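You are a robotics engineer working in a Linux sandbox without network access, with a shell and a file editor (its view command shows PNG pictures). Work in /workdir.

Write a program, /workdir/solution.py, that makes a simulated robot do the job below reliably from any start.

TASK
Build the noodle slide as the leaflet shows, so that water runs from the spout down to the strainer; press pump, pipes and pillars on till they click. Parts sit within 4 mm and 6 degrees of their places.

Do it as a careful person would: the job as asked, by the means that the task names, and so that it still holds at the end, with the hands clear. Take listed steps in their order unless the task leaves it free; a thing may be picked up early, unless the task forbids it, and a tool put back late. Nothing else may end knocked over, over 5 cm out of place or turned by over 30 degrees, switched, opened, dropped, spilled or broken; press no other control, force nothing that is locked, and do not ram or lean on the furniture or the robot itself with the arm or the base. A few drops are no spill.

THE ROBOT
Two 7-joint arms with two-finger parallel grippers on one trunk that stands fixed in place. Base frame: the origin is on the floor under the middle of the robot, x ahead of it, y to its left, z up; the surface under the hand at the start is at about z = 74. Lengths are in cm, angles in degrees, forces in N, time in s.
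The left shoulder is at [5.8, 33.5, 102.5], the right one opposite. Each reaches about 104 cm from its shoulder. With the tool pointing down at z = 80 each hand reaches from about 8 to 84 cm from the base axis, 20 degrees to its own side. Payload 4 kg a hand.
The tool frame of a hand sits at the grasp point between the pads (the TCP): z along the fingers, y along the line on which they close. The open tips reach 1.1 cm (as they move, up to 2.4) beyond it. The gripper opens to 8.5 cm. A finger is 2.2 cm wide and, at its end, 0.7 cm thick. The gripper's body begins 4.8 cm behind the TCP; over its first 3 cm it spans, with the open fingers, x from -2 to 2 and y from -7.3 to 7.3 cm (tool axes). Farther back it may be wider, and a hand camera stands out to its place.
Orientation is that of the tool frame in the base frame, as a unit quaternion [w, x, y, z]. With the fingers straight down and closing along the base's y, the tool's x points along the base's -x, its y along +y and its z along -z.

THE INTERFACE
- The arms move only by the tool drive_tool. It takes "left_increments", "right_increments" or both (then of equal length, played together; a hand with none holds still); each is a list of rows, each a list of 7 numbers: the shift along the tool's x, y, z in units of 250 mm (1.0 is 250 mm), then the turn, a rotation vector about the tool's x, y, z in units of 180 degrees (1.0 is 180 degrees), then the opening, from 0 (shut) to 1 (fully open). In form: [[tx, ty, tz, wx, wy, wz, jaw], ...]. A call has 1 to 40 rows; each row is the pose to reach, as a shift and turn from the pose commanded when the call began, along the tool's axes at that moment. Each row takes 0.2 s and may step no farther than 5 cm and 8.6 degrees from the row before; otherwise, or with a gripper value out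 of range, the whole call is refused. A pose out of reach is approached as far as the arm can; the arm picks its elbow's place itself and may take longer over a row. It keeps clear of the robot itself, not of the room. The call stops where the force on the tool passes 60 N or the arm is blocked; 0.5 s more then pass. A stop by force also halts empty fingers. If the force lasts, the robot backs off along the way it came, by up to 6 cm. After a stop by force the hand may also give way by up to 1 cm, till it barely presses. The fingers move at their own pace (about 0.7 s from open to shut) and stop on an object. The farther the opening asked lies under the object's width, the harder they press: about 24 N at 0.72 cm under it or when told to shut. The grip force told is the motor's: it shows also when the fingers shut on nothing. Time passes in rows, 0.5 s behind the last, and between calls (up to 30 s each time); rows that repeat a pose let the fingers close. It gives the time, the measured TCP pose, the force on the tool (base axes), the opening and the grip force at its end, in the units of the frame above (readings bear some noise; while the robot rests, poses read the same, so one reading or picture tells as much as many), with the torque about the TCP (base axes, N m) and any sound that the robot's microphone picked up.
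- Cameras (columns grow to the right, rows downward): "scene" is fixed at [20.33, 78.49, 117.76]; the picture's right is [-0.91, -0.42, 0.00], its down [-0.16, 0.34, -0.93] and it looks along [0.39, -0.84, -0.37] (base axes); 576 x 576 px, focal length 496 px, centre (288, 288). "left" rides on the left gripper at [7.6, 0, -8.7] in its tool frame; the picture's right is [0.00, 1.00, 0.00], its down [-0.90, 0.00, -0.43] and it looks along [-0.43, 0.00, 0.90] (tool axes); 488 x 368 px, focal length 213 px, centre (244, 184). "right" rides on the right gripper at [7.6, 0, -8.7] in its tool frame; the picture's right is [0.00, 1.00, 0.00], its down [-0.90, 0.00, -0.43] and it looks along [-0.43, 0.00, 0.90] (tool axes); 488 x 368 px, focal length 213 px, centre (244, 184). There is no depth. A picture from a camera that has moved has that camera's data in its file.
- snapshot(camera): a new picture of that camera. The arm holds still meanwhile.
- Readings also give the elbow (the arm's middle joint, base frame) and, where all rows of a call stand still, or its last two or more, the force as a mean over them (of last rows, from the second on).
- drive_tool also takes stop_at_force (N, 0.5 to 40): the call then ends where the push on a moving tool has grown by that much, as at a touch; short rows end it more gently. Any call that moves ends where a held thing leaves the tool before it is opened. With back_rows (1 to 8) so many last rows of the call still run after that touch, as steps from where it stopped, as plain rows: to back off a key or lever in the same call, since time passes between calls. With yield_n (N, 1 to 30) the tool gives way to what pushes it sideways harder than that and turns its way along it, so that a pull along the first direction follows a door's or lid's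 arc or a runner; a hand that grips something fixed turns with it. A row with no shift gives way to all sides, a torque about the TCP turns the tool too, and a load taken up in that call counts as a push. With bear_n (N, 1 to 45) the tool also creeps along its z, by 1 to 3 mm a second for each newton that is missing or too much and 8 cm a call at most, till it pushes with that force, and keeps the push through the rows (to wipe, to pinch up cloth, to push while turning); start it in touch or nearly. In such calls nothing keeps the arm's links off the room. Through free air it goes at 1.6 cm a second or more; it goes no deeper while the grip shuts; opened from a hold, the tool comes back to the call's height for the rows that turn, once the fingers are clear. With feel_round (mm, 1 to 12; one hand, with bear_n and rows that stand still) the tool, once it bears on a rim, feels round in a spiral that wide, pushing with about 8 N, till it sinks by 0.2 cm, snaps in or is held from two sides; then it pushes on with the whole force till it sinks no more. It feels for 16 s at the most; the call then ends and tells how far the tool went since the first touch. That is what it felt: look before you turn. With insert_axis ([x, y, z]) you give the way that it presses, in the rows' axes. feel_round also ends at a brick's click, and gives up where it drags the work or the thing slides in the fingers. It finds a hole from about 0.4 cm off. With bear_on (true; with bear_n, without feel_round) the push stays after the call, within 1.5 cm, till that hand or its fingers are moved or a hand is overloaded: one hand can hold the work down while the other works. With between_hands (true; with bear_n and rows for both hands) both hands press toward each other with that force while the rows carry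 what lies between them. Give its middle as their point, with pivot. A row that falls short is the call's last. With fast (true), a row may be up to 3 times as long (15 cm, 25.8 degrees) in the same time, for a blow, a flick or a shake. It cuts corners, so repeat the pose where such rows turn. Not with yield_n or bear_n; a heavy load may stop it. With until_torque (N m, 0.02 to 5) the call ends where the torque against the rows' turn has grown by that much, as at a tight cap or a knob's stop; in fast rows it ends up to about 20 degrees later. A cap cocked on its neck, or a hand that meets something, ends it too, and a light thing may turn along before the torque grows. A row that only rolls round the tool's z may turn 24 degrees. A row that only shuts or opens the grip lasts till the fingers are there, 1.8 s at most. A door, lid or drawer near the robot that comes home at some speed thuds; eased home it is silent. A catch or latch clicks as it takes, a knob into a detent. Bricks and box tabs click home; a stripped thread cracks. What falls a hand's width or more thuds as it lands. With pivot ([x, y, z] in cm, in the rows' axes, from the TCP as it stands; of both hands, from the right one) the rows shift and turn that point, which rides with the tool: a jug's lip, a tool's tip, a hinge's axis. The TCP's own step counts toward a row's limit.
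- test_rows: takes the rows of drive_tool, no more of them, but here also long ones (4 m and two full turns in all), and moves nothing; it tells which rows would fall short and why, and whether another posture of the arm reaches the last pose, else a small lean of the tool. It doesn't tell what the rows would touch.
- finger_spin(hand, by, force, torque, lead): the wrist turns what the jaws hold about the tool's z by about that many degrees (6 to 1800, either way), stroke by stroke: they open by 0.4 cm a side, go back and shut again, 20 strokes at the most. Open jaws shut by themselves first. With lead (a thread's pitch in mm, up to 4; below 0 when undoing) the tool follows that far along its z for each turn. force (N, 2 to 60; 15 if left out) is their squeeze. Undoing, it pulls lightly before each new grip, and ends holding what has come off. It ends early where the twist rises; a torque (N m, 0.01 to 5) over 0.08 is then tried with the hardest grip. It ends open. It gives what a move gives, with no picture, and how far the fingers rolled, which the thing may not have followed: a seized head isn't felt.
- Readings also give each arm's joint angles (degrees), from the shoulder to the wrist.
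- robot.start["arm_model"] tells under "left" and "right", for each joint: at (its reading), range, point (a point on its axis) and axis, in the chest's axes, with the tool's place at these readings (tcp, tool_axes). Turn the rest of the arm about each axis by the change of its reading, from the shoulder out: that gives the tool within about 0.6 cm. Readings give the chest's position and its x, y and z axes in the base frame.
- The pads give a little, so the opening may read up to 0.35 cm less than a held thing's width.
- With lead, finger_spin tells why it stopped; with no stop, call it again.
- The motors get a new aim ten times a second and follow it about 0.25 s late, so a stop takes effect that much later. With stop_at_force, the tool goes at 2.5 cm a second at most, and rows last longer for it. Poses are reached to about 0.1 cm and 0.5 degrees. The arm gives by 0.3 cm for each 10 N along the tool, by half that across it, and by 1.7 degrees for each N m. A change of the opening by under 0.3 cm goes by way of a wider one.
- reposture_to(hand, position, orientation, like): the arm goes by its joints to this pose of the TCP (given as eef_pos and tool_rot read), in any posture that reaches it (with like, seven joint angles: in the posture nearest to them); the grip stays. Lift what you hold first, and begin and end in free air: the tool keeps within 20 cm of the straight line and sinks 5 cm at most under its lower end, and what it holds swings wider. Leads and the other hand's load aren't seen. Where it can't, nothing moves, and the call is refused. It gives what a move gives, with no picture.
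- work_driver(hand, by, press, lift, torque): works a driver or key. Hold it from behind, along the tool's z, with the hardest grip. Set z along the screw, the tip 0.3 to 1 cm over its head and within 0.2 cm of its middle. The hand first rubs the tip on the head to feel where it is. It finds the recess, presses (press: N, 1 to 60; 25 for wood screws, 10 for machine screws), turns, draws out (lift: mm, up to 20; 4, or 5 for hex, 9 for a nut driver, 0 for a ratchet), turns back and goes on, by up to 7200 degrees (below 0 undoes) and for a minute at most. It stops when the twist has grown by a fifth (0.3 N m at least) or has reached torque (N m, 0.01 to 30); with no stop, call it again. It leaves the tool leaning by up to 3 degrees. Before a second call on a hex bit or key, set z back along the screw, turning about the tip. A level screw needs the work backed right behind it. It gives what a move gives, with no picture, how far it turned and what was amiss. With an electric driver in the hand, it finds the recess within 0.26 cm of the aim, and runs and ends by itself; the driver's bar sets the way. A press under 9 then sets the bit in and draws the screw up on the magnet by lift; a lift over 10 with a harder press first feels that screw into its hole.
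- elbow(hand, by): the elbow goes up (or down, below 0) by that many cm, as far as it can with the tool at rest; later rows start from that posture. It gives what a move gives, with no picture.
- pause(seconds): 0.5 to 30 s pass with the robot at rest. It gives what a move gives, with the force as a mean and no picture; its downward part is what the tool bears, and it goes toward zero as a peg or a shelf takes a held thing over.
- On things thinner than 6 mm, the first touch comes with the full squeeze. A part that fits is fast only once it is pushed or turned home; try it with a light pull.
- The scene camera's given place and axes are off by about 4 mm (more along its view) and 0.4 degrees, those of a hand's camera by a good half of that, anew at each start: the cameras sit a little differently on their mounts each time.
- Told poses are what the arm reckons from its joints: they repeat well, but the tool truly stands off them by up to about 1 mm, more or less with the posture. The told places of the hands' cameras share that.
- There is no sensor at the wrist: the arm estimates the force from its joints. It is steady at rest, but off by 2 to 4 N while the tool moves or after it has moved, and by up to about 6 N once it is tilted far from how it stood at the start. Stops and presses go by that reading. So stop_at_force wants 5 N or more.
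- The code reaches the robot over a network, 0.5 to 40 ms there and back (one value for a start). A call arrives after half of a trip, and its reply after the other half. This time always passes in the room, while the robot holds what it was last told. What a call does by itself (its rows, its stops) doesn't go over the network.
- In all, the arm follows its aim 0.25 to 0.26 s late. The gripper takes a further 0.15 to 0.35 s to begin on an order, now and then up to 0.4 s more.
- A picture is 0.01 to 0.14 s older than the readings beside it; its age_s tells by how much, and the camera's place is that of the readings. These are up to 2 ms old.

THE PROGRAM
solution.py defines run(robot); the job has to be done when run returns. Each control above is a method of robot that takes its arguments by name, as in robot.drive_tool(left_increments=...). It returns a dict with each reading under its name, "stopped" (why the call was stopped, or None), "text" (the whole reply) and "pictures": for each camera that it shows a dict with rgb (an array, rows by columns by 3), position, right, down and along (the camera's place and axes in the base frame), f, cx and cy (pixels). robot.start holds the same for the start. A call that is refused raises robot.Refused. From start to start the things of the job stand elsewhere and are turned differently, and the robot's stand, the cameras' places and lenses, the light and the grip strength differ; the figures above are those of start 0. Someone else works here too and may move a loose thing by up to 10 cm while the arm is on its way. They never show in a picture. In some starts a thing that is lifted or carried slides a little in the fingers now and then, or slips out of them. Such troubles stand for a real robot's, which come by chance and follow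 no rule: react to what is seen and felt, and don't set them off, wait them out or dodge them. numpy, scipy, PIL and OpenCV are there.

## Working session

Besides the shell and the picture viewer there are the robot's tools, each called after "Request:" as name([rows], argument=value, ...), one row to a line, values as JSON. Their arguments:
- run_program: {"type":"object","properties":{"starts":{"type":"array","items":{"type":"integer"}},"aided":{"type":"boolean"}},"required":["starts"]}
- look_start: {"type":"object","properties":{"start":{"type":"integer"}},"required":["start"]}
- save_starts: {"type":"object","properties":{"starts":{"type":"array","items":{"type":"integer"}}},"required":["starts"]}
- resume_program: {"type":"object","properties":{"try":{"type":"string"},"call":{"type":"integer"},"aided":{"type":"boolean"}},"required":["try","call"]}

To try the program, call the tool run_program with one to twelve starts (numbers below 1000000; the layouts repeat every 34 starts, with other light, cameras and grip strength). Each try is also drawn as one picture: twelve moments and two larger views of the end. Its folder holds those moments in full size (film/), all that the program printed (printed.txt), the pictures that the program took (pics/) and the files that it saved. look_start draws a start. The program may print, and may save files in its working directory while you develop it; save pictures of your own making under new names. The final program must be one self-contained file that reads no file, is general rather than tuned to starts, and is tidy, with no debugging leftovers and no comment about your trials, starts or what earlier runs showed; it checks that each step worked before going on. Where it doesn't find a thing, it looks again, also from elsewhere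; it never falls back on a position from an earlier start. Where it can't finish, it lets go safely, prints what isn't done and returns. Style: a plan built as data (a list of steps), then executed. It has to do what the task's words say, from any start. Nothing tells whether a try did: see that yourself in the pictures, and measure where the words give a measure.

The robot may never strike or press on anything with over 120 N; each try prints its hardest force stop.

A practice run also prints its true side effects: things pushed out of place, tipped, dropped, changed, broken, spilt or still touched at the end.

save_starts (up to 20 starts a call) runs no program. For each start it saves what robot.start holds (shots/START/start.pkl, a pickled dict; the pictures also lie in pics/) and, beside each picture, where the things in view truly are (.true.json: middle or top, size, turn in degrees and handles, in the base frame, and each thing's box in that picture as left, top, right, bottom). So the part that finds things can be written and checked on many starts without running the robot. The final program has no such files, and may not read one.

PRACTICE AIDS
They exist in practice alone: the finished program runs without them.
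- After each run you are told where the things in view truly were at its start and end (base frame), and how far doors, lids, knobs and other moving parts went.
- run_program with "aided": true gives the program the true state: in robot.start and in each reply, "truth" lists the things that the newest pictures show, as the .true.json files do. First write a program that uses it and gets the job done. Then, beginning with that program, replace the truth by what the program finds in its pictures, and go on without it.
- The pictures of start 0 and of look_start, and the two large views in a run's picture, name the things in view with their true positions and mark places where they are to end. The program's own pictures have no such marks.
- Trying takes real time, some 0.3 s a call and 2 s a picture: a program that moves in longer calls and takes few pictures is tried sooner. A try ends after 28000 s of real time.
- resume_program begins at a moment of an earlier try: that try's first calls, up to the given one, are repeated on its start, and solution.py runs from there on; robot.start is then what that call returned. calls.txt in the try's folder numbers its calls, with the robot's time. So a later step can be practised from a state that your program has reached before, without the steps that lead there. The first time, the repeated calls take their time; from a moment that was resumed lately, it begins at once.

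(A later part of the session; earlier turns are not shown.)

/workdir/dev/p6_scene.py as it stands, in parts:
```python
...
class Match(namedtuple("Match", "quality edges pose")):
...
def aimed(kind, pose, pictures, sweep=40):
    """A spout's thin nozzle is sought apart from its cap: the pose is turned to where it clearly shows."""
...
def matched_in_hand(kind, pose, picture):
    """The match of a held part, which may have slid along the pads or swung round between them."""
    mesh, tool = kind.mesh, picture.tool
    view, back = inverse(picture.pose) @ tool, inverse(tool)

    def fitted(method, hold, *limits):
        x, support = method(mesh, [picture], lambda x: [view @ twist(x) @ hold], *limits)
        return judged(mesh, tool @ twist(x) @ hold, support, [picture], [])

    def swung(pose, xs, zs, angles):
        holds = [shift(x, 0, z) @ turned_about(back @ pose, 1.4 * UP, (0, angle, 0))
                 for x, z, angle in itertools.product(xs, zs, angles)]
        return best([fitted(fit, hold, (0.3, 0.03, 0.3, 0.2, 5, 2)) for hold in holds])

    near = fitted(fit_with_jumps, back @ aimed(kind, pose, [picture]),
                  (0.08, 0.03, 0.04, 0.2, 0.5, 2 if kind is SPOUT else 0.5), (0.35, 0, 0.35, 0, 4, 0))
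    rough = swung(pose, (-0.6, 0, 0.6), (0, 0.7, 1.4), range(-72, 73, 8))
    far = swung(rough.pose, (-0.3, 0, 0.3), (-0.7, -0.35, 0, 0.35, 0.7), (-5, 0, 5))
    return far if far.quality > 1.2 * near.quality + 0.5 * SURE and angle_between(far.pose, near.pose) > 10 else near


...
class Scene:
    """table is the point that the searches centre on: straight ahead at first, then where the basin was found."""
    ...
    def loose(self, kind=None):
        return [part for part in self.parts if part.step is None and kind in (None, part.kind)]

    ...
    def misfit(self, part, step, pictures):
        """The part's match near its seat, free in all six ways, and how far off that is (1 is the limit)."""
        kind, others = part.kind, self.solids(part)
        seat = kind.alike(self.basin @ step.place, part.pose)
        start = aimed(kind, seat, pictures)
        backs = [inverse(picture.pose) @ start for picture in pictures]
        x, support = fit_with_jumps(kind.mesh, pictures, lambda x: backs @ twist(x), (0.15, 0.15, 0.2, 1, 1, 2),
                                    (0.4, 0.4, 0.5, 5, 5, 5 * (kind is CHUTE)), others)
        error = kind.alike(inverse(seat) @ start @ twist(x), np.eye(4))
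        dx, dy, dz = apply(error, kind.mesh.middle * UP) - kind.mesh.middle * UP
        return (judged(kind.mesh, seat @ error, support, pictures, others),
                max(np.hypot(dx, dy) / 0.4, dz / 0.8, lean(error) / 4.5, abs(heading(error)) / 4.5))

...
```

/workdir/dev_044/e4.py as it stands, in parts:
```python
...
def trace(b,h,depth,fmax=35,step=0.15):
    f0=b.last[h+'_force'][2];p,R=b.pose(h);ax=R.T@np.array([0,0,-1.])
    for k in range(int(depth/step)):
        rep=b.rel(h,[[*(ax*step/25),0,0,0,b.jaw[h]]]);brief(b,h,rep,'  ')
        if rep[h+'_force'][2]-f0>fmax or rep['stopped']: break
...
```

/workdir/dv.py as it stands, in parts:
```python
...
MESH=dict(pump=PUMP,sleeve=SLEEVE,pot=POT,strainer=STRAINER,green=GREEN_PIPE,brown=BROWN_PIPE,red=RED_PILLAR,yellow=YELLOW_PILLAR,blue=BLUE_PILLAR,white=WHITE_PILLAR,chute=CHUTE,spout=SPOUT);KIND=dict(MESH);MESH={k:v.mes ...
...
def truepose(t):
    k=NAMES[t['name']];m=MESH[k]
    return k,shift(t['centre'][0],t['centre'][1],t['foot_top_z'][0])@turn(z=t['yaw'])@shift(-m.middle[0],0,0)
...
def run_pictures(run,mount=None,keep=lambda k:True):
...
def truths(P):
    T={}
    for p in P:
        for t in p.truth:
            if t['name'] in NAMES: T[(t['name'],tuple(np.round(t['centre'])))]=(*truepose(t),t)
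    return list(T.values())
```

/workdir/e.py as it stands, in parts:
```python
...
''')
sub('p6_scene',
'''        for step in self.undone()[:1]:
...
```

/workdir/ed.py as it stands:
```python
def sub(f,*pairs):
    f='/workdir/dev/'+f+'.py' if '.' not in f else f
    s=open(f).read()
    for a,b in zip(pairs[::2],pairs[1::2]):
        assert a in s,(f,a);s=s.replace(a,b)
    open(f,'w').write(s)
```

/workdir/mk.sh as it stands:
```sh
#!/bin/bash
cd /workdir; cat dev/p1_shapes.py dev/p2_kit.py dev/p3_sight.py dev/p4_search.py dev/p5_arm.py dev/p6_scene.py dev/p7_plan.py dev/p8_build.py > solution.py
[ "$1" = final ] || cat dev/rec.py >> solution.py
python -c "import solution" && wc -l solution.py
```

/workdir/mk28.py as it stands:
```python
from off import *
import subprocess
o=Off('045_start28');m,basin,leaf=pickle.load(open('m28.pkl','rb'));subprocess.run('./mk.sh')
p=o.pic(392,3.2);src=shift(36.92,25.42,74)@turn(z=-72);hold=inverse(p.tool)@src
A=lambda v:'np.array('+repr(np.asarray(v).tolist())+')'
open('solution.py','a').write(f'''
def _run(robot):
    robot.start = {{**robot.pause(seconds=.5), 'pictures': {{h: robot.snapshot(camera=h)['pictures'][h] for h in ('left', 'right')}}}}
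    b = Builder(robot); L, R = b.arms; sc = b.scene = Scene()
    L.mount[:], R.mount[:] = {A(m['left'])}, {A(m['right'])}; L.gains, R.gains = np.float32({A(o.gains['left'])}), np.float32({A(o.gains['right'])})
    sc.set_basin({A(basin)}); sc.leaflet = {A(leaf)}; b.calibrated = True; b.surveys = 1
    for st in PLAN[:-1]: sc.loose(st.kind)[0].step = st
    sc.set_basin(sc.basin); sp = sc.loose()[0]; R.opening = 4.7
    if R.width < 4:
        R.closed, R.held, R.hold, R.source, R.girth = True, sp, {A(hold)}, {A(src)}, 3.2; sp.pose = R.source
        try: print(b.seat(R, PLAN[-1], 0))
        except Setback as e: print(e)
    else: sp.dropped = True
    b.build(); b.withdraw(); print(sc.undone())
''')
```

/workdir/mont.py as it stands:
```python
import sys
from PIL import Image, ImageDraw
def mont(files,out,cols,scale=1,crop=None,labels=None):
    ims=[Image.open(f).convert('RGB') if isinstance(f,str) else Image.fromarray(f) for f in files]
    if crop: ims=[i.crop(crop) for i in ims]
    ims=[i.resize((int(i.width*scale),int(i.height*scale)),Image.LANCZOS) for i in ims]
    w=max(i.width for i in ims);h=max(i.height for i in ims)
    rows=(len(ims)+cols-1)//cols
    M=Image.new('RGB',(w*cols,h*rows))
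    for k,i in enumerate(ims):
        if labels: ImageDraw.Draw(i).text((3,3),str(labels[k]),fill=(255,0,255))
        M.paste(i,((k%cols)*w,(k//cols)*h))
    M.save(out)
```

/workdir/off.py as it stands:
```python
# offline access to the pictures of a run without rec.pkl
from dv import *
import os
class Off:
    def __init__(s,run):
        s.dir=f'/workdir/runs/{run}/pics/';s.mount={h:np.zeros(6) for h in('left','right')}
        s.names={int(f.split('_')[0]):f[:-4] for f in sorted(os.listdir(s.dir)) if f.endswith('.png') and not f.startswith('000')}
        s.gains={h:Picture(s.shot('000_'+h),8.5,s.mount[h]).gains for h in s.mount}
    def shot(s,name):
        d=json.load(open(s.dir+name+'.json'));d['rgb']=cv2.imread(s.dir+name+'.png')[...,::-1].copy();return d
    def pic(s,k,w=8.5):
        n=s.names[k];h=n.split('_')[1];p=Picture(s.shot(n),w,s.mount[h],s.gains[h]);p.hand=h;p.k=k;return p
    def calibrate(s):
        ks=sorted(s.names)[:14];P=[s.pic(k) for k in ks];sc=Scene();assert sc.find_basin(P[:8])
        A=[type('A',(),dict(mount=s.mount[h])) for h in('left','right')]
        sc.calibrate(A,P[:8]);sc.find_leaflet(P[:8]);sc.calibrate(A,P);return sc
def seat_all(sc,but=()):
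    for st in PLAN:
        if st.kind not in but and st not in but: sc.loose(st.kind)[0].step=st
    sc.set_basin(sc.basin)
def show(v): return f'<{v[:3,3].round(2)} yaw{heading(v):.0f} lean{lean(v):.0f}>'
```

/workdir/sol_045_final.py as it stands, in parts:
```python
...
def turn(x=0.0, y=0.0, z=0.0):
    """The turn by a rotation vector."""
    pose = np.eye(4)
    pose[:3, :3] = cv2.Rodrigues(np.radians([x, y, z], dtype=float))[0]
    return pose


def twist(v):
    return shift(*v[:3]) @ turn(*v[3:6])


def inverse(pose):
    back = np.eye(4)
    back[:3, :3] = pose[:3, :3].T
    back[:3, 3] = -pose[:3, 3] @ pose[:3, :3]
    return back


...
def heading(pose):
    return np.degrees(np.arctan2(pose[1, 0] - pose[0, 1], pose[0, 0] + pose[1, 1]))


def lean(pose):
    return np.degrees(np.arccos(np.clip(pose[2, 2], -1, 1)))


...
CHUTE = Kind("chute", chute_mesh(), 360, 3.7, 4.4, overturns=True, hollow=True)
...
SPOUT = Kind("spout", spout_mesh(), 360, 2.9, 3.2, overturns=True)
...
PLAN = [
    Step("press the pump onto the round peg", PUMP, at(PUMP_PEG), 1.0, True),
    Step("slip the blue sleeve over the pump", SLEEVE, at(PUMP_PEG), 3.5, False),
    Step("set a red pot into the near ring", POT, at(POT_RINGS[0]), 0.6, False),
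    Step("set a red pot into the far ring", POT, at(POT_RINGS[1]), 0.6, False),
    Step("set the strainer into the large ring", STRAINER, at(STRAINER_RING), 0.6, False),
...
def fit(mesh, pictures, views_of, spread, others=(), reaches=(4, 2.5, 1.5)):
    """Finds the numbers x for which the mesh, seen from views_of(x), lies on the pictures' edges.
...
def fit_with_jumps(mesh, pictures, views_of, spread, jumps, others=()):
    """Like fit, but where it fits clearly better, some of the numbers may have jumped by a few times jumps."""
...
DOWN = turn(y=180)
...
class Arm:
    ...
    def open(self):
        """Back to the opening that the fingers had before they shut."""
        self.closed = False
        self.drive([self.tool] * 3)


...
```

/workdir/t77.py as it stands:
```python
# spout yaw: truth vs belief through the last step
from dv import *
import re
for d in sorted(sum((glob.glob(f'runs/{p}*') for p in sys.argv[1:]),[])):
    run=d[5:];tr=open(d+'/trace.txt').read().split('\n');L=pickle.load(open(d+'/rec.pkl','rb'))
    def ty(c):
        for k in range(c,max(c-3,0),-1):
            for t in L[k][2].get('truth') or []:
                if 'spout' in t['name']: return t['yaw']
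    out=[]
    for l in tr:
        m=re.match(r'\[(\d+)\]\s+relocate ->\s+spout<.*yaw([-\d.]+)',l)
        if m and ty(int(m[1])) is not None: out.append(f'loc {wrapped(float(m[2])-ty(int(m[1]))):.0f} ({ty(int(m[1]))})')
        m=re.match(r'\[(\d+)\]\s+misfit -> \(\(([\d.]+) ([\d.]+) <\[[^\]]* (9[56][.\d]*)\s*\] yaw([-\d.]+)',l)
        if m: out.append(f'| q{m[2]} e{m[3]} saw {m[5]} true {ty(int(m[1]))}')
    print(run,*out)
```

```bash
cd /workdir; cat > t79.py <<'EOF'
# spout in hand: yaw error with and without a yaw jump
from dv import *
import re
def near(kind,pose,picture,j,sp=2):
    mesh,tool=kind.mesh,picture.tool
    view,back=inverse(picture.pose)@tool,inverse(tool)
    hold=back@aimed(kind,pose,[picture])
    x,s=fit_with_jumps(mesh,[picture],lambda x:[view@twist(x)@hold],(0.08,0.03,0.04,0.2,0.5,sp),(0.35,0,0.35,0,4,j))
    return tool@twist(x)@hold,s
def scan(kind,pose,picture):
    mesh,tool=kind.mesh,picture.tool
    view,back=inverse(picture.pose)@tool,inverse(tool);out=[]
    for yaw in range(-8,9,2):
        hold=back@pose@turn(z=yaw)
        x,s=fit(mesh,[picture],lambda x:[view@twist(x)@hold],(0.08,0.03,0.04,0.2,0.5,0.2));out.append(s)
    return np.round(out,2)
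for d in sorted(sum((glob.glob(f'runs/{p}*') for p in sys.argv[1:]),[])):
    run=d[5:];tr=open(f'runs/{run}/trace.txt').read();calls=[int(c) for c in re.findall(r'\[(\d+)\]\s+check_hold',tr)][-2:]
    try: P,_=run_pictures(run,keep=lambda k:k in calls)
    except Exception as e: print(run,e);continue
    for p in P:
        c=[(np.linalg.norm(t['centre']-p.tool[:3,3]),t) for t in p.truth or [] if t['name']=='water spout']
        if not c or c[0][0]>8 or c[0][1]['tilt']>2: continue
        k,pose=truepose(c[0][1]);kind=KIND[k]
        row=[]
        for j in (0,3):
            row.append(' '.join('%4.1f'%heading(inverse(pose)@near(kind,pose@turn(z=e),p,j)[0]) for e in (-8,-5,-3,0,3,5,8)))
        print(run,p.call,'pitch %.0f'%lean(p.tool@DOWN),'|'.join(row),scan(kind,pose,p),flush=True)
EOF
time python t79.py 044 043 033
```

```text
033_start102 347 pitch 1 -0.3 -5.6 -0.6 -0.3 -0.4 -0.3 -0.3|-0.3 -0.6 -0.6 -0.3 -0.4 -0.5 -0.3 [0.3  0.32 0.32 0.44 0.49 0.4  0.3  0.31 0.29]
033_start103 380 pitch 0  0.1 -0.8 -0.8  0.1  0.7  0.1  0.1| 0.1  0.1 -0.8  0.1  0.7  0.1  0.1 [0.26 0.25 0.27 0.39 0.45 0.38 0.29 0.26 0.26]
033_start105 398 pitch 1  2.2 -5.2 -0.1  1.8  2.2  2.2  2.5| 2.2  2.0 -0.1  1.8  2.2  2.2  2.1 [0.28 0.29 0.29 0.29 0.39 0.43 0.36 0.31 0.26]
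033_start106 349 pitch 0 -0.6 -0.4 -0.4 -0.6 -0.4 -0.7 -0.6|-0.6 -0.4 -0.4 -0.6 -0.4 -0.7 -0.6 [0.23 0.22 0.26 0.31 0.37 0.26 0.22 0.2  0.19]
033_start106 385 pitch 0 -7.7 -4.7 -0.2  0.0  3.2  3.6  7.8|-0.2 -0.2 -0.2  0.0 -0.0 -0.1  0.0 [0.47 0.48 0.5  0.5  0.57 0.5  0.5  0.49 0.49]
033_start107 349 pitch 12 -2.3 -1.9 -2.2 -1.7 -2.2 -2.2 -2.3|-2.2 -1.9 -2.2 -1.7 -2.2 -2.2 -2.3 [0.31 0.34 0.42 0.53 0.37 0.34 0.31 0.32 0.34]
033_start108 414 pitch 0 -0.2 -0.6 -0.2 -0.2 -0.1  4.6 -0.2|-0.2 -0.3 -0.2 -0.2 -0.1 -0.3 -0.2 [0.24 0.24 0.25 0.34 0.43 0.3  0.24 0.23 0.22]
033_start109 349 pitch 0  0.4 -4.6  0.2  0.4  0.5  4.6  8.1| 0.4  0.3  0.2  0.4  0.5  0.3  0.3 [0.4  0.41 0.43 0.44 0.52 0.46 0.47 0.44 0.44]
033_start110 351 pitch 0 -5.0 -4.3 -0.9 -0.8 -0.6 -0.8 -0.8|-0.7 -0.7 -0.9 -0.8 -0.8 -0.8 -0.8 [0.25 0.28 0.32 0.39 0.42 0.29 0.28 0.25 0.24]
033_start111 398 pitch 0 -0.1 -0.2 -0.3 -0.1  3.8  5.4  7.5|-0.1  0.1 -0.3 -0.1  0.1  0.1  0.1 [0.42 0.42 0.45 0.44 0.55 0.45 0.45 0.44 0.44]
033_start112 598 pitch 11  2.4  2.1  2.1  1.9  2.1  1.6  6.4| 2.4  2.1  2.1  1.9  2.1  1.5  2.0 [0.18 0.18 0.21 0.18 0.18 0.39 0.26 0.24 0.16]
043_start144 455 pitch 1 -7.8 -3.4 -3.3 -0.5 -0.3 -0.5 -0.5|-0.4 -0.5 -0.5 -0.5 -0.3 -0.5 -0.5 [0.26 0.24 0.34 0.36 0.46 0.29 0.25 0.26 0.23]
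043_start145 569 pitch 0 -0.0 -0.3 -0.2 -0.0  0.1  4.6 -0.0|-0.0 -0.2 -0.2 -0.0  0.1 -0.2 -0.0 [0.48 0.46 0.49 0.49 0.6  0.48 0.47 0.48 0.47]
043_start147 672 pitch 18 -0.8 -2.8 -2.0 -0.8 -0.5 -1.0 -0.8|-0.8 -2.8 -2.0 -0.8 -0.9 -1.0 -0.8 [0.36 0.4  0.47 0.54 0.52 0.39 0.39 0.38 0.39]
043_start148 597 pitch 0  1.2 -5.5  0.1  1.1  1.3  5.0  7.7| 1.2  0.9  1.0  1.1  1.3  0.9  1.0 [0.42 0.42 0.43 0.44 0.51 0.49 0.42 0.41 0.4 ]
043_start149 525 pitch 18 -7.3 -4.9 -2.8  0.3  4.4  5.4  7.5|-7.3 -4.9 -2.8  0.3  4.4  5.4  7.5 [0.36 0.38 0.39 0.4  0.42 0.41 0.42 0.43 0.42]
044_start150 375 pitch 0 -0.7 -0.6 -0.7 -0.6  3.9 -0.6 -0.7|-0.7 -0.4 -0.7 -0.6 -0.5 -0.6 -0.7 [0.46 0.4  0.46 0.47 0.54 0.4  0.42 0.42 0.41]
044_start151 359 pitch 0 -7.9 -0.8 -0.6 -0.3  3.4  4.5  7.8|-0.4 -0.8 -0.6 -0.3  3.4  4.5  7.8 [0.48 0.47 0.48 0.51 0.54 0.5  0.51 0.49 0.5 ]
044_start152 376 pitch 1  0.1 -4.6 -0.1  0.1  0.1  4.9  7.0| 0.1  0.1 -0.1  0.1  0.1  0.1  0.1 [0.46 0.45 0.47 0.48 0.56 0.48 0.48 0.47 0.47]
044_start153 381 pitch 0 -8.2 -4.3 -3.8 -0.5 -0.4 -0.6 -0.5|-0.5 -0.6 -0.6 -0.5 -0.4 -0.5 -0.5 [0.2  0.23 0.27 0.28 0.35 0.26 0.2  0.18 0.18]
044_start153 417 pitch 0 -0.5 -0.7 -0.7 -0.5  3.8  4.4  7.7|-0.5 -0.7 -0.7 -0.5 -0.6 -0.6 -0.5 [0.44 0.44 0.46 0.51 0.57 0.48 0.48 0.47 0.45]
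044_start154 352 pitch 0  3.3  3.2  0.1  2.5  3.2  3.4  3.1| 3.3  3.2  2.6  2.5  3.2  3.4  2.9 [0.16 0.18 0.19 0.19 0.28 0.28 0.26 0.25 0.18]
044_start155 350 pitch 1 -0.5 -0.6 -0.8 -0.5  0.5 -0.7 -0.5|-0.5 -0.6 -0.8 -0.5  0.5 -0.7 -0.5 [0.41 0.41 0.43 0.49 0.56 0.5  0.48 0.47 0.47]
044_start170 348 pitch 0 -5.7 -4.4 -2.8 -0.6  0.9  1.2 -0.6| 0.8 -0.6 -0.6 -0.6 -0.6 -0.1 -0.6 [0.27 0.32 0.36 0.39 0.41 0.36 0.29 0.26 0.25]
044_start171 370 pitch 0 -0.4 -3.5 -0.5 -0.4 -0.3 -0.3 -0.4|-0.4 -0.4 -0.5 -0.4 -0.4 -0.2 -0.4 [0.3  0.28 0.36 0.41 0.46 0.36 0.29 0.29 0.27]
044_start172 353 pitch 1  0.4 -1.1 -0.8  0.4  0.8  0.8  0.4| 0.4  0.6 -0.8  0.4  0.8  0.8  0.4 [0.41 0.41 0.41 0.47 0.53 0.48 0.41 0.41 0.41]
044_start173 373 pitch 0 -1.0 -0.9 -1.1 -0.8 -0.2 -0.8 -1.0|-1.0 -0.9 -1.1 -0.8 -0.4 -0.8 -1.0 [0.23 0.24 0.23 0.34 0.38 0.3  0.23 0.23 0.19]
044_start174 516 pitch 1 -0.4 -1.6 -0.6 -0.4 -0.2 -0.2 -0.4|-0.4 -0.5 -0.6 -0.4 -0.2 -0.3 -0.4 [0.21 0.21 0.21 0.32 0.39 0.3  0.24 0.21 0.2 ]
044_start175 350 pitch 12 -2.0 -2.1 -2.1 -1.7 -1.4 -2.1 -2.0|-2.0 -2.1 -2.1 -1.7 -1.6 -2.1 -2.0 [0.35 0.38 0.5  0.61 0.46 0.37 0.37 0.36 0.36]
real	1m21.633s
user	1m20.712s
sys	0m0.762s
```

```bash
cd /workdir; python t77.py 033 037 040 043 044 046 047 2>&1 | cut -c1-200; cat ed.py; cat dev/p2_kit.py | sed -n 95,178p
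```

```text
033_start102 loc 0 (100.0) | q0.41 e0.61 saw 135.5 true 135.0 | q0.42 e0.58 saw 134.0 true 135.0
033_start103 loc -0 (89.0) | q0.47 e0.67 saw 135.1 true 135.0 | q0.48 e0.58 saw 134.9 true 135.0
033_start104
033_start105 loc 0 (88.0) | q0.30 e0.51 saw 135.5 true 133.0 | q0.35 e0.51 saw 135.8 true 133.0
033_start106 loc -0 (103.0) | q0.39 e0.58 saw 140.0 true 141.0 loc -0 (141.0) | q0.45 e0.67 saw 134.3 true 135.0 | q0.36 e0.47 saw 135.2 true 135.0
033_start107 loc -0 (25.0) | q0.49 e0.67 saw 134.4 true 136.0 | q0.41 e0.50 saw 135.2 true 136.0
033_start108 loc -0 (82.0) | q0.41 e0.60 saw 135.8 true 136.0 | q0.38 e0.47 saw 133.8 true 136.0
033_start109 loc 0 (68.0) | q0.42 e0.61 saw 133.7 true 135.0 | q0.43 e0.55 saw 135.5 true 135.0
033_start110 loc -0 (124.0) | q0.43 e0.61 saw 135.0 true 135.0 | q0.44 e0.58 saw 135.6 true 135.0
033_start111 loc -1 (98.0) | q0.46 e0.65 saw 134.4 true 135.0 | q0.53 e0.62 saw 134.8 true 135.0
033_start112 loc -77 (157.0) loc -81 (157.0) loc -76 (157.0) loc -70 (157.0) loc 0 (158.0) | q0.35 e0.54 saw 135.0 true 134.0 | q0.38 e0.51 saw 133.8 true 134.0
033_start113
037_start115 loc 1 (-107.0)
037_start116 loc -0 (30.0)
037_start117 loc 0 (84.0) loc -176 (-79.0) loc -13 (-174.0) loc -10 (-174.0) loc 38 (50.0) loc -0 (50.0) | q0.44 e0.59 saw 135.2 true 136.0 | q0.41 e0.59 saw 134.7 true 136.0
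037_start118 loc -0 (100.0)
037_start119 loc -0 (92.0) loc 159 (-174.0) loc -11 (89.0) loc -10 (89.0) loc 0 (179.0) loc -1 (179.0) | q0.46 e0.64 saw 134.5 true 135.0 | q0.51 e0.61 saw 135.0 true 135.0
037_start120 loc 0 (103.0) loc 0 (-167.0) | q0.39 e0.57 saw 134.4 true 135.0 | q0.36 e0.46 saw 134.2 true 135.0
040_start136
040_start137 loc -1 (89.0) loc 0 (90.0) | q0.34 e0.50 saw 135.0 true 135.0 | q0.39 e0.49 saw 133.7 true 135.0
040_start138
040_start139 loc -0 (88.0) | q0.46 e0.65 saw 134.3 true 134.0 | q0.50 e0.58 saw 136.5 true 134.0
040_start140 loc 0 (103.0)
040_start141 loc -1 (25.0)
040_start142 loc -0 (82.0) | q0.44 e0.62 saw 134.7 true 135.0 | q0.48 e0.56 saw 135.5 true 135.0
040_start143 loc -0 (68.0) | q0.44 e0.64 saw 134.7 true 135.0 | q0.41 e0.52 saw 136.7 true 135.0
043_start144 loc -0 (124.0) | q0.47 e0.66 saw 137.5 true 138.0 | q0.40 e0.51 saw 135.4 true 138.0
043_start145 loc -1 (98.0) loc -0 (111.0) loc -1 (113.0) loc -1 (113.0) | q0.44 e0.63 saw 134.5 true 135.0 | q0.49 e0.59 saw 135.1 true 135.0
043_start146 loc -1 (157.0)
043_start147 loc -1 (74.0) | q0.31 e0.53 saw 134.3 true 136.0 | q0.43 e0.58 saw 135.0 true 136.0
043_start148 loc 0 (-126.0) loc -0 (23.0) | q0.37 e0.54 saw 134.0 true 135.0 | q0.41 e0.48 saw 135.2 true 135.0
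043_start149 loc 0 (-107.0) | q0.37 e0.55 saw 134.8 true 135.0 | q0.45 e0.59 saw 135.6 true 135.0
044_start150 loc 0 (30.0) | q0.44 e0.62 saw 134.3 true 135.0 | q0.36 e0.52 saw 134.3 true 135.0
044_start151 loc 1 (84.0) | q0.44 e0.63 saw 134.2 true 135.0 | q0.38 e0.66 saw 134.8 true 135.0
044_start152 loc -0 (100.0) | q0.46 e0.64 saw 134.4 true 135.0 | q0.45 e0.56 saw 135.7 true 135.0
044_start153 loc -0 (92.0) | q0.30 e0.52 saw 143.1 true 143.0 loc -1 (143.0) | q0.36 e0.53 saw 134.1 true 135.0 | q0.44 e0.53 saw 134.9 true 135.0
044_start154 loc 1 (103.0) | q0.32 e0.48 saw 135.2 true 134.0 | q0.37 e0.48 saw 134.4 true 134.0
044_start155 loc 0 (-71.0) | q0.45 e0.64 saw 134.3 true 135.0 | q0.44 e0.53 saw 133.9 true 135.0
044_start170 loc 0 (100.0) | q0.46 e0.64 saw 134.9 true 135.0 | q0.51 e0.60 saw 136.7 true 135.0
044_start171 loc -0 (89.0) | q0.36 e0.57 saw 135.1 true 135.0 | q0.43 e0.54 saw 134.1 true 135.0
044_start172 loc -0 (-137.0) | q0.38 e0.54 saw 134.5 true 135.0 | q0.43 e0.52 saw 136.4 true 135.0
044_start173 loc -0 (88.0) | q0.38 e0.55 saw 134.4 true 134.0 | q0.52 e0.62 saw 136.0 true 134.0
044_start174 loc 0 (103.0) | q0.40 e0.57 saw 135.2 true 135.0 | q0.46 e0.57 saw 135.4 true 135.0
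044_start175 loc -1 (25.0) | q0.48 e0.66 saw 134.4 true 136.0 | q0.45 e0.54 saw 135.8 true 136.0
046_start28 loc -0 (90.0) loc 0 (90.0) | q0.47 e0.67 saw 135.9 true 136.0 | q0.46 e0.56 saw 135.6 true 136.0
047_start28 loc -0 (90.0) loc 0 (90.0) | q0.45 e0.63 saw 139.0 true 140.0 | q0.30 e0.47 saw 135.4 true 140.0
def sub(f,*pairs):
    f='/workdir/dev/'+f+'.py' if '.' not in f else f
    s=open(f).read()
    for a,b in zip(pairs[::2],pairs[1::2]):
        assert a in s,(f,a);s=s.replace(a,b)
    open(f,'w').write(s)
    weight = mesh.cloud.mean(0)
    poses = [grounded(mesh, turn(roll, pitch) @ start) for roll in rolls for pitch in np.arange(-20, 20.1, 0.5)]
    return min(poses, key=lambda pose: apply(pose, weight)[2])


class Kind:
    """A sort of part. It looks the same after a turn by period (0: after any turn), and it is
    gripped with the TCP at height over its foot, where it is width wide. A part that has the
    table's colour is spotted by its cue, a piece of its outline.

    rests are the poses in which it can stay on the table: standing, on its sides and, if it
    overturns, upside down. Let go in one of the releases, it comes to stand. core is a box in
    its body, where nothing else can be; a hollow part has none.
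    """

    def __init__(self, name, mesh, period, height, width, cue=None, overturns=False, hollow=False):
        self.name, self.mesh, self.period, self.height, self.width = name, mesh, period, height, width
        self.cues = [cue, mesh] if cue else [mesh]
        half = 0.35 * width
        self.core = None if hollow else np.array([[(-half, -half, 1.5), (half, half, height)]])
        self.spins = np.arange(0, 360, period or 15)
        if period < 360:
            tipping = np.degrees(np.arctan2(mesh.vertices[mesh.vertices[:, 2] == 0, 0].max(), mesh.cloud[:, 2].mean()))
            self.sides, self.releases = [at_rest(mesh, turn(y=90))], [np.eye(4), grounded(mesh, turn(y=0.55 * tipping))]
        else:
            self.sides = [at_rest(mesh, turn(x=roll), range(-16, 17)) for roll in (90, -90)]
            self.releases = [np.eye(4)] + [shift(z=0.55) @ grounded(mesh, turn(x=roll)) for roll in (16, -16)]
        self.rests = [np.eye(4), *self.sides] + [at_rest(mesh, turn(x=180))] * overturns

    def alike(self, pose, reference):
        """Of the poses that look like this one, the one nearest to the reference."""
        spin = heading(inverse(pose) @ reference)
        return pose @ turn(z=spin - wrapped(spin, self.period) if self.period else spin)


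CHUTE = Kind("chute", chute_mesh(), 360, 3.7, 4.4, overturns=True, hollow=True)
RED_PILLAR = Kind("red pillar", pillar_mesh(16.8, RED), 90, 13.0, 2.0)
YELLOW_PILLAR = Kind("yellow pillar", pillar_mesh(12.8, YELLOW), 90, 9.0, 2.0)
BLUE_PILLAR = Kind("blue pillar", pillar_mesh(8.8, BLUE), 90, 5.4, 2.0)
WHITE_PILLAR = Kind("white pillar", pillar_mesh(4.8, WHITE), 90, 2.9, 3.2)
POT = Kind("red pot", cup_mesh(2.2, 2.48, RED, SCARLET, RED), 0, 3.5, 4.95, overturns=True, hollow=True)
STRAINER = Kind("strainer", cup_mesh(2.83, 3.87, TAN, TAN, PALE), 0, 4.2, 7.75,
                cue=Mesh(lathe([(3.95, 4), (3.55, 4)], EDGE)), overturns=True, hollow=True)
SLEEVE = Kind("blue sleeve", Mesh(lathe([(1.9, 0), (2.16, 0), (2.16, 2.8), (1.9, 2.8), (1.9, 0)], CYAN)), 0, 3.0, 4.35,
              hollow=True)
GREEN_PIPE = Kind("green pipe", pipe_mesh(11.8, GREEN), 0, 8.2, 1.8)
BROWN_PIPE = Kind("brown pipe", pipe_mesh(8.6, BROWN), 0, 5.2, 1.8)
SPOUT = Kind("spout", spout_mesh(), 360, 2.9, 3.2, overturns=True)
PUMP = Kind("pump", pump_mesh(), 0, 3.0, 3.6)

# The easiest to tell come first.
KIT = [CHUTE] * 4 + [POT] * 2 + [RED_PILLAR, YELLOW_PILLAR, SLEEVE, BLUE_PILLAR, BROWN_PIPE, GREEN_PIPE, SPOUT,
                                 STRAINER, PUMP, WHITE_PILLAR]


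# ---------------------------------------------------------------- the plan

Step = namedtuple("Step", "text kind place depth clicks")


def at(spot, z=FLOOR, yaw=0.0):
    """A place in the basin's frame."""
    return shift(*spot, z) @ turn(z=yaw)


# depth is how far the part slides from first touch to its seat.
PLAN = [
    Step("press the pump onto the round peg", PUMP, at(PUMP_PEG), 1.0, True),
    Step("slip the blue sleeve over the pump", SLEEVE, at(PUMP_PEG), 3.5, False),
    Step("set a red pot into the near ring", POT, at(POT_RINGS[0]), 0.6, False),
    Step("set a red pot into the far ring", POT, at(POT_RINGS[1]), 0.6, False),
    Step("set the strainer into the large ring", STRAINER, at(STRAINER_RING), 0.6, False),
    Step("press the green pipe onto the pump", GREEN_PIPE, at(PUMP_PEG, 4.0), 1.3, True),
    Step("press the white pillar onto the white peg", WHITE_PILLAR, at(POSTS["white"]), 1.0, True),
    Step("press the blue pillar onto the blue peg", BLUE_PILLAR, at(POSTS["blue"]), 1.0, True),
    Step("press the yellow pillar onto the yellow peg", YELLOW_PILLAR, at(POSTS["yellow"]), 1.0, True),
    Step("press the red pillar onto the red peg", RED_PILLAR, at(POSTS["red"]), 1.0, True),
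    Step("set a chute on the white pillar", CHUTE, at(POSTS["white"], 4.0, 180), 1.3, False),
    Step("set a chute on the blue pillar", CHUTE, at(POSTS["blue"], 8.0, 90), 1.3, False),
    Step("set a chute on the yellow pillar", CHUTE, at(POSTS["yellow"], 12.0, 0), 1.3, False),
    Step("set a chute on the red pillar", CHUTE, at(POSTS["red"], 16.0, -90), 1.3, False),
    Step("press the brown pipe onto the green pipe", BROWN_PIPE, at(PUMP_PEG, 14.4), 1.3, True),
    Step("set the spout on the brown pipe, over the top chute", SPOUT, at(PUMP_PEG, 21.6, 135), 1.3, False),
]
```

```bash
cd /workdir; grep -h "misfit" runs/044*/trace.txt runs/043*/trace.txt runs/033*/trace.txt runs/040*/trace.txt | python -c "
import sys,re,numpy as np
E=[]
for l in sys.stdin:
    m=re.match(r'\[(\d+)\]\s+misfit -> \(\(([\d.]+) ([\d.]+) <\[\s*([-\d.]+)\s+([-\d.]+)\s+([-\d.]+)\s*\] yaw([-\d.]+).*\) ([\d.]+)\)',l)
    if m and 77<float(m[6])<92:
        y=float(m[7]);E.append((y+45)%90-45)
E=np.array(E);print(len(E),np.sort(np.abs(E))[::-1][:25].round(1))
"; grep -h misfit runs/044_start150/trace.txt | head -20
```

```text
485 [2.6 2.6 2.6 2.6 2.3 1.5 1.3 1.2 1.2 1.2 1.2 1.1 1.1 1.1 1.1 1.1 1.1 1.1
 1.  1.  1.  1.  1.  1.  0.9]
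[83]     misfit -> ((0.26 0.51 <[52.07 -3.46 74.63] yaw150.0 lean0.6>) 0.15)  
[103]     misfit -> ((0.41 0.57 <[ 54.29 -10.55  74.61] yaw-120.1 lean0.7>) 0.16)  
[122]     misfit -> ((0.42 0.56 <[59.9  -8.41 74.57] yaw-150.0 lean0.8>) 0.18)  
[141]     misfit -> ((0.39 0.58 <[47.51  1.34 74.67] yaw134.7 lean0.5>) 0.28)  
[259]     misfit -> ((0.41 0.50 <[ 54.24 -10.6   74.71] yaw0.1 lean0.4>) 0.17)  
[259]     misfit -> ((0.43 0.51 <[59.87 -8.46 74.69] yaw0.1 lean0.5>) 0.17)  
[259]     misfit -> ((0.45 0.57 <[47.28  1.44 74.68] yaw0.1 lean0.5>) 0.12)  
[280]     misfit -> ((0.41 0.54 <[58.02  0.48 78.23] yaw179.9 lean0.8>) 0.29)  
[300]     misfit -> ((0.43 0.56 <[64.91 -9.52 82.24] yaw90.2 lean0.5>) 0.30)  
[321]     misfit -> ((0.44 0.58 <[ 54.83 -16.6   86.18] yaw-0.2 lean0.6>) 0.23)  
[341]     misfit -> ((0.41 0.55 <[47.89 -6.45 90.15] yaw-89.3 lean1.1>) 0.24)  
[380]     misfit -> ((0.44 0.62 <[51.87 -3.49 95.53] yaw134.3 lean0.4>) 0.15)  
[390]     misfit -> ((0.36 0.42 <[ 54.81 -16.55  86.08] yaw-0.4 lean0.6>) 0.14)  
[390]     misfit -> ((0.41 0.49 <[47.83 -6.46 90.01] yaw-89.2 lean0.6>) 0.17)  
[390]     misfit -> ((0.37 0.44 <[57.94  0.27 78.11] yaw-180.0 lean1.5>) 0.34)  
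[390]     misfit -> ((0.36 0.42 <[64.76 -9.7  81.99] yaw90.1 lean0.5>) 0.30)  
[390]     misfit -> ((0.34 0.48 <[ 54.26 -10.6   74.73] yaw0.1 lean0.5>) 0.16)  
[390]     misfit -> ((0.19 0.42 <[59.88 -8.42 74.79] yaw0.1 lean0.1>) 0.23)  
[390]     misfit -> ((0.36 0.52 <[51.85 -3.55 95.63] yaw134.3 lean0.4>) 0.17)  
[390]     misfit -> ((0.37 0.51 <[47.29  1.45 74.74] yaw0.1 lean0.5>) 0.18)  
```

```bash
cd /workdir; python - <<'EOF'
from ed import *
sub('p6_scene','''    near = fitted(fit_with_jumps, back @ aimed(kind, pose, [picture]),
                  (0.08, 0.03, 0.04, 0.2, 0.5, 2 if kind is SPOUT else 0.5), (0.35, 0, 0.35, 0, 4, 0))
''','''    spin, jump = (2, 3) if kind is SPOUT else (0.5, 0)
    near = fitted(fit_with_jumps, back @ aimed(kind, pose, [picture]),
                  (0.08, 0.03, 0.04, 0.2, 0.5, spin), (0.35, 0, 0.35, 0, 4, jump))
''',
'lean(error) / 4.5, abs(heading(error)) / 4.5))','lean(error) / 4.5, abs(heading(error)) / 3.5))',
'(0.4, 0.4, 0.5, 5, 5, 5 * (kind is CHUTE)), others)','(0.4, 0.4, 0.5, 5, 5, {CHUTE: 5, SPOUT: 3}.get(kind, 0)), others)')
EOF
awk 'length>120{print FILENAME": "FNR}' dev/p*.py; sed -n 1,20p t77.py >/dev/null; sed -n 345,400p runs/045_start28/calls.txt | cut -c1-220
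```

```text
345 524.3 s drive_tool
346 527.3 s drive_tool
347 528.0 s drive_tool
348 528.0 s snapshot
349 529.9 s drive_tool
350 529.9 s snapshot
351 532.9 s drive_tool
352 537.6 s drive_tool
353 538.3 s drive_tool
354 538.3 s snapshot
355 540.0 s drive_tool
356 541.4 s drive_tool
357 543.5 s drive_tool
358 545.2 s drive_tool
359 546.4 s drive_tool
360 547.1 s drive_tool
361 547.8 s drive_tool
362 547.8 s snapshot
363 549.4 s drive_tool
364 551.5 s drive_tool
365 553.6 s drive_tool
366 570.4 s drive_tool
367 572.3 s drive_tool
368 573.8 s drive_tool
369 573.8 s snapshot
370 578.9 s drive_tool
371 580.6 s drive_tool
372 580.6 s snapshot
373 583.3 s drive_tool
374 583.3 s snapshot
375 585.2 s drive_tool
376 585.2 s snapshot
377 587.6 s drive_tool
378 587.6 s snapshot
379 590.2 s drive_tool
380 591.7 s drive_tool
381 591.7 s snapshot
382 594.3 s drive_tool
383 594.3 s snapshot
384 597.2 s drive_tool
385 597.2 s snapshot
386 599.6 s drive_tool
387 599.6 s snapshot
388 631.9 s drive_tool
389 633.6 s drive_tool
390 633.6 s snapshot
391 635.4 s drive_tool
392 635.4 s snapshot
393 637.2 s drive_tool
394 637.2 s snapshot
395 638.8 s drive_tool
396 638.9 s snapshot
397 641.2 s drive_tool
398 643.7 s drive_tool
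399 643.7 s snapshot
400 646.2 s drive_tool
```

```bash
cd /workdir; cat > t80.py <<'EOF'
# seated spout: misfit's heading vs truth, with the seat turned by e
from dv import *
import re
for d in sorted(sum((glob.glob(f'runs/{p}*') for p in sys.argv[1:]),[])):
    run=d[5:];tr=open(f'runs/{run}/trace.txt').read()
    calls=[int(c) for c in re.findall(r'\[(\d+)\]\s+misfit -> \(\([\d.]+ [\d.]+ <\[[^\]]* 9[56][.\d]*\s*\]',tr)]
    if not calls: continue
    P,_=run_pictures(run,keep=lambda k:k>=calls[0])
    groups=[[p for p in P if p.call==calls[0]],P[-4:]]
    row=[]
    for g in groups:
        T=truths(g);sp=[t for t in T if t[0]=='spout']
        if not sp: continue
        pose=sp[0][1];others=[(MESH[k],p) for k,p,t in T if k!='spout']
        for e in (0,-5,5):
            sc=Scene();sc.basin=pose@turn(z=e)@inverse(PLAN[-1].place);sc.solids=lambda without=None:others
            part=sc.loose(SPOUT)[0];part.pose=pose
            f,m=sc.misfit(part,PLAN[-1],g);row.append('%5.1f m%.2f'%(heading(inverse(pose)@f.pose),m))
        row.append('|')
    print(run,*row,flush=True)
EOF
time python t80.py 044 043 033 047
```

```text
033_start102   0.5 m0.35   0.6 m1.60   0.9 m1.17 |  -1.0 m0.30  -2.9 m0.59   4.4 m0.29 |
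033_start103   0.2 m0.39   0.3 m1.53   0.5 m1.30 |  -0.2 m0.25  -2.8 m0.63   3.9 m0.31 |
033_start105   0.6 m0.18   2.6 m2.16   2.9 m0.61 |   0.6 m0.23  -4.5 m0.23   5.4 m0.23 |
033_start106  -1.0 m0.49  -1.3 m1.06  -1.2 m1.76 |  -0.1 m0.13  -5.0 m0.13   5.0 m0.09 |
033_start107  -1.6 m0.45  -2.0 m0.86  -1.8 m1.95 |  -0.4 m0.12  -3.4 m0.45   5.4 m0.12 |
033_start108  -0.0 m0.23  -0.3 m1.34  -0.1 m1.45 |  -1.3 m0.37  -5.3 m0.13   4.7 m0.15 |
033_start109  -1.0 m0.29  -1.8 m0.92  -1.2 m1.78 |   0.7 m0.39   2.7 m2.20   3.8 m0.36 |
033_start110   0.2 m0.24   0.1 m1.46   0.1 m1.40 |   0.3 m0.24  -3.8 m0.33   4.1 m0.26 |
033_start111  -0.5 m0.14  -0.8 m1.20  -0.6 m1.60 |   0.1 m0.08  -4.7 m0.10   4.7 m0.08 |
033_start112   0.8 m0.38   1.1 m1.76   1.3 m1.05 |  -1.0 m0.35  -3.4 m0.45   4.9 m0.34 |
043_start144  -0.5 m0.15  -0.8 m1.21  -0.6 m1.60 |   2.2 m0.63   3.9 m2.55   4.7 m0.25 |
043_start145  -0.5 m0.13  -0.6 m1.26  -0.2 m1.48 |   0.1 m0.18   2.3 m2.09   5.0 m0.17 |
043_start147  -1.3 m0.37  -2.2 m0.80  -1.4 m1.83 |  -0.2 m0.24  -4.7 m0.24   4.1 m0.25 |
043_start148  -1.1 m0.31  -3.4 m0.47  -2.2 m2.06 |  -0.3 m0.27  -4.3 m0.21   3.8 m0.33 |
043_start149  -0.2 m0.13  -1.0 m1.14   4.4 m0.16 |   0.6 m0.24   1.3 m1.79   3.6 m0.39 |
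044_start150  -0.9 m0.25  -2.5 m0.70  -1.3 m1.81 |  -0.4 m0.23  -3.5 m0.43   4.1 m0.25 |
044_start151  -0.7 m0.19  -1.0 m1.15  -0.7 m1.64 |  -0.1 m0.22  -4.9 m0.25   4.9 m0.24 |
044_start152  -0.6 m0.17  -1.2 m1.08  -0.7 m1.63 |   0.7 m0.21  -4.3 m0.19   5.0 m0.09 |
044_start153  -0.1 m0.22  -0.6 m1.27  -0.2 m1.48 |   0.1 m0.21  -4.8 m0.23   5.0 m0.24 |
044_start154   0.8 m0.35   1.4 m1.84   3.5 m0.42 |  -0.8 m0.25  -3.4 m0.45   4.4 m0.25 |
044_start155  -0.7 m0.20  -0.6 m1.25  -0.5 m1.56 |  -1.0 m0.28  -3.8 m0.33   3.9 m0.33 |
044_start170  -0.0 m0.27   0.1 m1.46   0.1 m1.41 |   1.7 m0.49   2.2 m2.05   3.4 m0.46 |
044_start171   0.1 m0.21   0.0 m1.43   0.1 m1.40 |  -0.7 m0.19  -3.7 m0.37   4.0 m0.28 |
044_start172  -0.4 m0.20  -1.9 m0.89  -0.0 m1.44 |   1.3 m0.38   2.9 m2.25   3.6 m0.40 |
044_start173   0.2 m0.42  -0.0 m1.42  -0.1 m1.46 |   1.5 m0.43  -4.1 m0.27   3.3 m0.48 |
044_start174   0.4 m0.24   0.4 m1.54   0.7 m1.23 |   0.2 m0.19  -5.2 m0.20   5.2 m0.19 |
044_start175  -1.4 m0.41  -1.9 m0.90  -1.6 m1.88 |   0.8 m0.22   2.7 m2.19   4.0 m0.30 |Traceback (most recent call last):
  File "/workdir/t80.py", line 8, in <module>
    P,_=run_pictures(run,keep=lambda k:k>=calls[0])
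        ~~~~~~~~~~~~^^^^^^^^^^^^^^^^^^^^^^^^^^^^^^^
  File "/workdir/dv.py", line 69, in run_pictures
    mount=mount or run_mount(run)
                   ~~~~~~~~~^^^^^
  File "/workdir/dv.py", line 66, in run_mount
    l=[l for l in open(f) if 'calibrate' in l][-1];a=re.findall(r'\[([^\]]*)\]',l)[-2:]
      ~~~~~~~~~~~~~~~~~~~~~~~~~~~~~~~~~~~~~~~~^^^^
IndexError: list index out of range

real	2m6.538s
user	2m3.467s
sys	0m0.829s
```

```bash
cd /workdir; python mk28.py
```

```text
1952 solution.py
```

Request:
resume_program(try="045_start28", call=369, aided=true)

```text
start 28: the program ran to its end; ended at 778 s after 86 calls; force stops 0; side effects: none; picture: runs/048_start28/film.png
truly, at the start (base frame, cm): green chute middle [44.6, 31.6, 76.4], turned -92.0 degrees; green chute middle [54.1, 32.1, 76.4], turned 86.0 degrees; green chute middle [61.2, 30.6, 76.4], turned -90.0 degrees; green chute middle [79.1, 33.6, 76.4], turned -27.0 degrees; blue filter sleeve middle [46.6, -45.1, 75.4], turned 110.0 degrees; water spout middle [37.6, 23.1, 75.6], turned -72.0 degrees; noodle strainer middle [44.5, -20.4, 76.0], turned -179.0 degrees; red relish pot middle [45.8, -30.3, 76.0], turned -104.0 degrees; red relish pot middle [37.7, -33.4, 76.0], turned 149.0 degrees; red pillar middle [69.9, -24.6, 82.4], turned -169.0 degrees; yellow pillar middle [79.9, -37.9, 80.4], turned -108.0 degrees; blue pillar middle [63.2, -21.5, 78.4], turned 108.0 degrees; white pillar middle [66.6, -36.6, 76.4], turned 28.0 degrees; little white pump middle [53.3, -42.9, 76.4], turned -79.0 degrees; long green pipe middle [56.5, -35.4, 79.9], turned -103.0 degrees; short brown pipe middle [69.7, -17.0, 78.3], turned -170.0 degrees
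truly, at the end (base frame, cm): green chute middle [58.2, 10.5, 80.4], turned -180.0 degrees; green chute middle [48.0, 3.7, 92.4], turned -90.0 degrees; green chute middle [54.8, -6.5, 88.4], turned 0.0 degrees; green chute middle [65.0, 0.3, 84.4], turned 89.0 degrees; blue filter sleeve middle [52.0, 6.6, 76.0], turned 168.0 degrees; water spout middle [50.3, 8.2, 97.2], turned 136.0 degrees; noodle strainer middle [47.4, 11.5, 76.6], turned -171.0 degrees; red relish pot middle [54.4, -0.5, 76.6], turned -45.0 degrees; red relish pot middle [59.9, 1.7, 76.6], turned -174.0 degrees; red pillar middle [48.0, 3.6, 83.0], turned 180.0 degrees; yellow pillar middle [54.9, -6.5, 81.0], turned -90.0 degrees; blue pillar middle [65.0, 0.4, 79.0], turned 89.0 degrees; white pillar middle [58.1, 10.5, 77.0], turned 0.0 degrees; little white pump middle [52.0, 6.5, 77.0], turned -98.0 degrees; long green pipe middle [52.0, 6.5, 83.9], turned -55.0 degrees; short brown pipe middle [52.0, 6.5, 92.7], turned 131.0 degrees
[]
```

```bash
cd /workdir; cat runs/048_start28/printed.txt; cut -c1-200 runs/048_start28/trace.txt
```

```text
[]
[3] look_again 
[21]     track_basin -> True <[56.53  2.1  74.  ] yaw-0.1 lean0.0> 
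[21]     misfit -> ((0.32 0.37 <[58.19 10.43 78.04] yaw-180.0 lean1.3>) 0.34)  
[21]     misfit -> ((0.29 0.34 <[64.85  0.49 82.09] yaw89.3 lean1.5>) 0.34)  
[21]     misfit -> ((0.34 0.40 <[54.92 -6.5  85.99] yaw-0.5 lean0.4>) 0.22)  
[21]     misfit -> ((0.24 0.31 <[47.94  3.9  90.09] yaw-90.3 lean0.7>) 0.47)  
[21]     misfit -> ((0.25 0.35 <[54.44 -0.48 74.67] yaw-0.1 lean0.5>) 0.12)  
[21]     misfit -> ((0.21 0.35 <[60.    1.72 74.71] yaw-0.1 lean0.2>) 0.14)  
[21]     misfit -> ((0.32 0.43 <[47.37 11.57 74.6 ] yaw-0.1 lean0.9>) 0.32)  
[21]     find_parts ->  spout:[52.   6.6] 61s
[21]     find_toppled ->  spout:[50.   8.5 96.1]48 27s
[21] attempt  set the spout on the brown pipe, over the top chute 0
[21] rearrange  (spout) 0
[21]     plan_detour -> (T(0.9 right spout <[52.02  6.65 96.71] yaw137.5 lean48.0> tilt0 o4.7 [0.  0.  2.9] 0 0) <[ 63.52 -23.92  74.  ] yaw0.0 lean0.0>)  5s
[21] pick  T(0.9 right spout <[52.02  6.65 96.71] yaw137.5 lean48.0> tilt0 o4.7 [0.  0.  2.9] 0 0)
[23]     relocate ->  spout<[51.69  6.81 96.71] yaw137.6 lean48.0> 
[25]       {'stop_at_force': 9.0} -> [49.98, 8.06, 98.65] F[-0.3, 0.8, 1.2] w4.71  
[29]     pick ->  w3.19 hold <[0.16 0.02 0.23] yaw0.6 lean0.7> 26s
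[33]     check_hold -> ([ 0.17 -0.    0.07  0.01  5.17  0.09] 0.45)
[35]       {'stop_at_force': 8.0} -> [63.22, -24.04, 77.27] F[-1.3, 0.2, -0.2] w3.19 stopped in row 8 (right hand): the force on the tool changed by as muc 
[38]     relocate ->  spout<[ 62.9  -23.94  74.  ] yaw1.6 lean0.0> 
[38]     set_down ->   20s
[38] look_again 
[57]     track_basin -> True <[56.49  2.14 74.  ] yaw-0.0 lean0.0> 
[57]     misfit -> ((0.34 0.38 <[58.09 10.55 78.02] yaw-179.6 lean0.4>) 0.21)  
[57]     misfit -> ((0.29 0.34 <[64.81  0.49 82.  ] yaw89.3 lean2.2>) 0.48)  
[57]     misfit -> ((0.34 0.40 <[54.92 -6.52 86.02] yaw-0.4 lean0.5>) 0.39)  
[57]     misfit -> ((0.27 0.33 <[47.98  3.66 89.97] yaw-90.0 lean0.3>) 0.22)  
[57]     misfit -> ((0.33 0.40 <[54.34 -0.43 74.65] yaw-0.0 lean0.7>) 0.19)  
[57]     misfit -> ((0.23 0.39 <[60.    1.72 74.76] yaw-0.0 lean0.7>) 0.20)  
[57]     misfit -> ((0.29 0.41 <[47.4 11.6 74.7] yaw-0.0 lean0.6>) 0.16)  
[57]     find_parts ->  spout:[ 62.8 -23.9] 
[57]     find_toppled ->   18s
[57] attempt  set the spout on the brown pipe, over the top chute 0
[57] pick  T(1.4 right spout <[ 62.78 -23.87  74.  ] yaw2.8 lean0.0> tilt0 o4.7 [0.  0.  2.9] 0 0)
[60]     relocate ->  spout<[ 62.88 -23.93  74.  ] yaw1.4 lean0.0> 
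[62]       {'stop_at_force': 9.0} -> [62.92, -23.94, 76.85] F[-1.4, 0.2, 0.5] w4.68  
[66]     pick ->  w3.19 hold <[0.01 0.06 0.04] yaw-0.4 lean0.4> 28s
[70]     check_hold -> ([-0.01  0.02  0.    0.01 -0.03  0.52] 0.47)
[70]     track_basin -> True <[56.46  2.09 74.  ] yaw0.2 lean0.0> 
[72]       {'stop_at_force': 8.0} -> [51.98, 6.59, 98.56] F[-1.9, -1.2, 1.7] w3.19 stopped in row 12 (right hand): the force on the tool changed by as mu 
[72]     seat -> True gap 0.09 24s
[75]     track_basin -> True <[56.42  2.13 74.  ] yaw0.1 lean0.0> 
[75]     misfit -> ((0.45 0.62 <[51.92  6.64 95.66] yaw135.6 lean0.2>) 0.13)  
[75]     fit_part ->   57s
[85]     track_basin -> True <[56.55  2.19 74.  ] yaw-0.2 lean0.0> 
[85]     misfit -> ((0.32 0.37 <[58.15 10.49 78.02] yaw-179.7 lean1.4>) 0.43)  
[85]     misfit -> ((0.33 0.39 <[64.91  0.5  81.97] yaw89.4 lean0.8>) 0.30)  
[85]     misfit -> ((0.35 0.40 <[54.96 -6.36 86.02] yaw-0.4 lean0.4>) 0.19)  
[85]     misfit -> ((0.31 0.37 <[48.15  3.72 90.08] yaw-90.1 lean1.0>) 0.25)  
[85]     misfit -> ((0.33 0.40 <[54.46 -0.39 74.69] yaw-0.2 lean0.7>) 0.15)  
[85]     misfit -> ((0.20 0.34 <[60.    1.77 74.72] yaw-0.2 lean0.3>) 0.15)  
[85]     misfit -> ((0.38 0.45 <[52.07  6.66 95.57] yaw134.8 lean0.6>) 0.15)  
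[85]     misfit -> ((0.36 0.49 <[47.48 11.6  74.74] yaw-0.2 lean0.7>) 0.30)  
```

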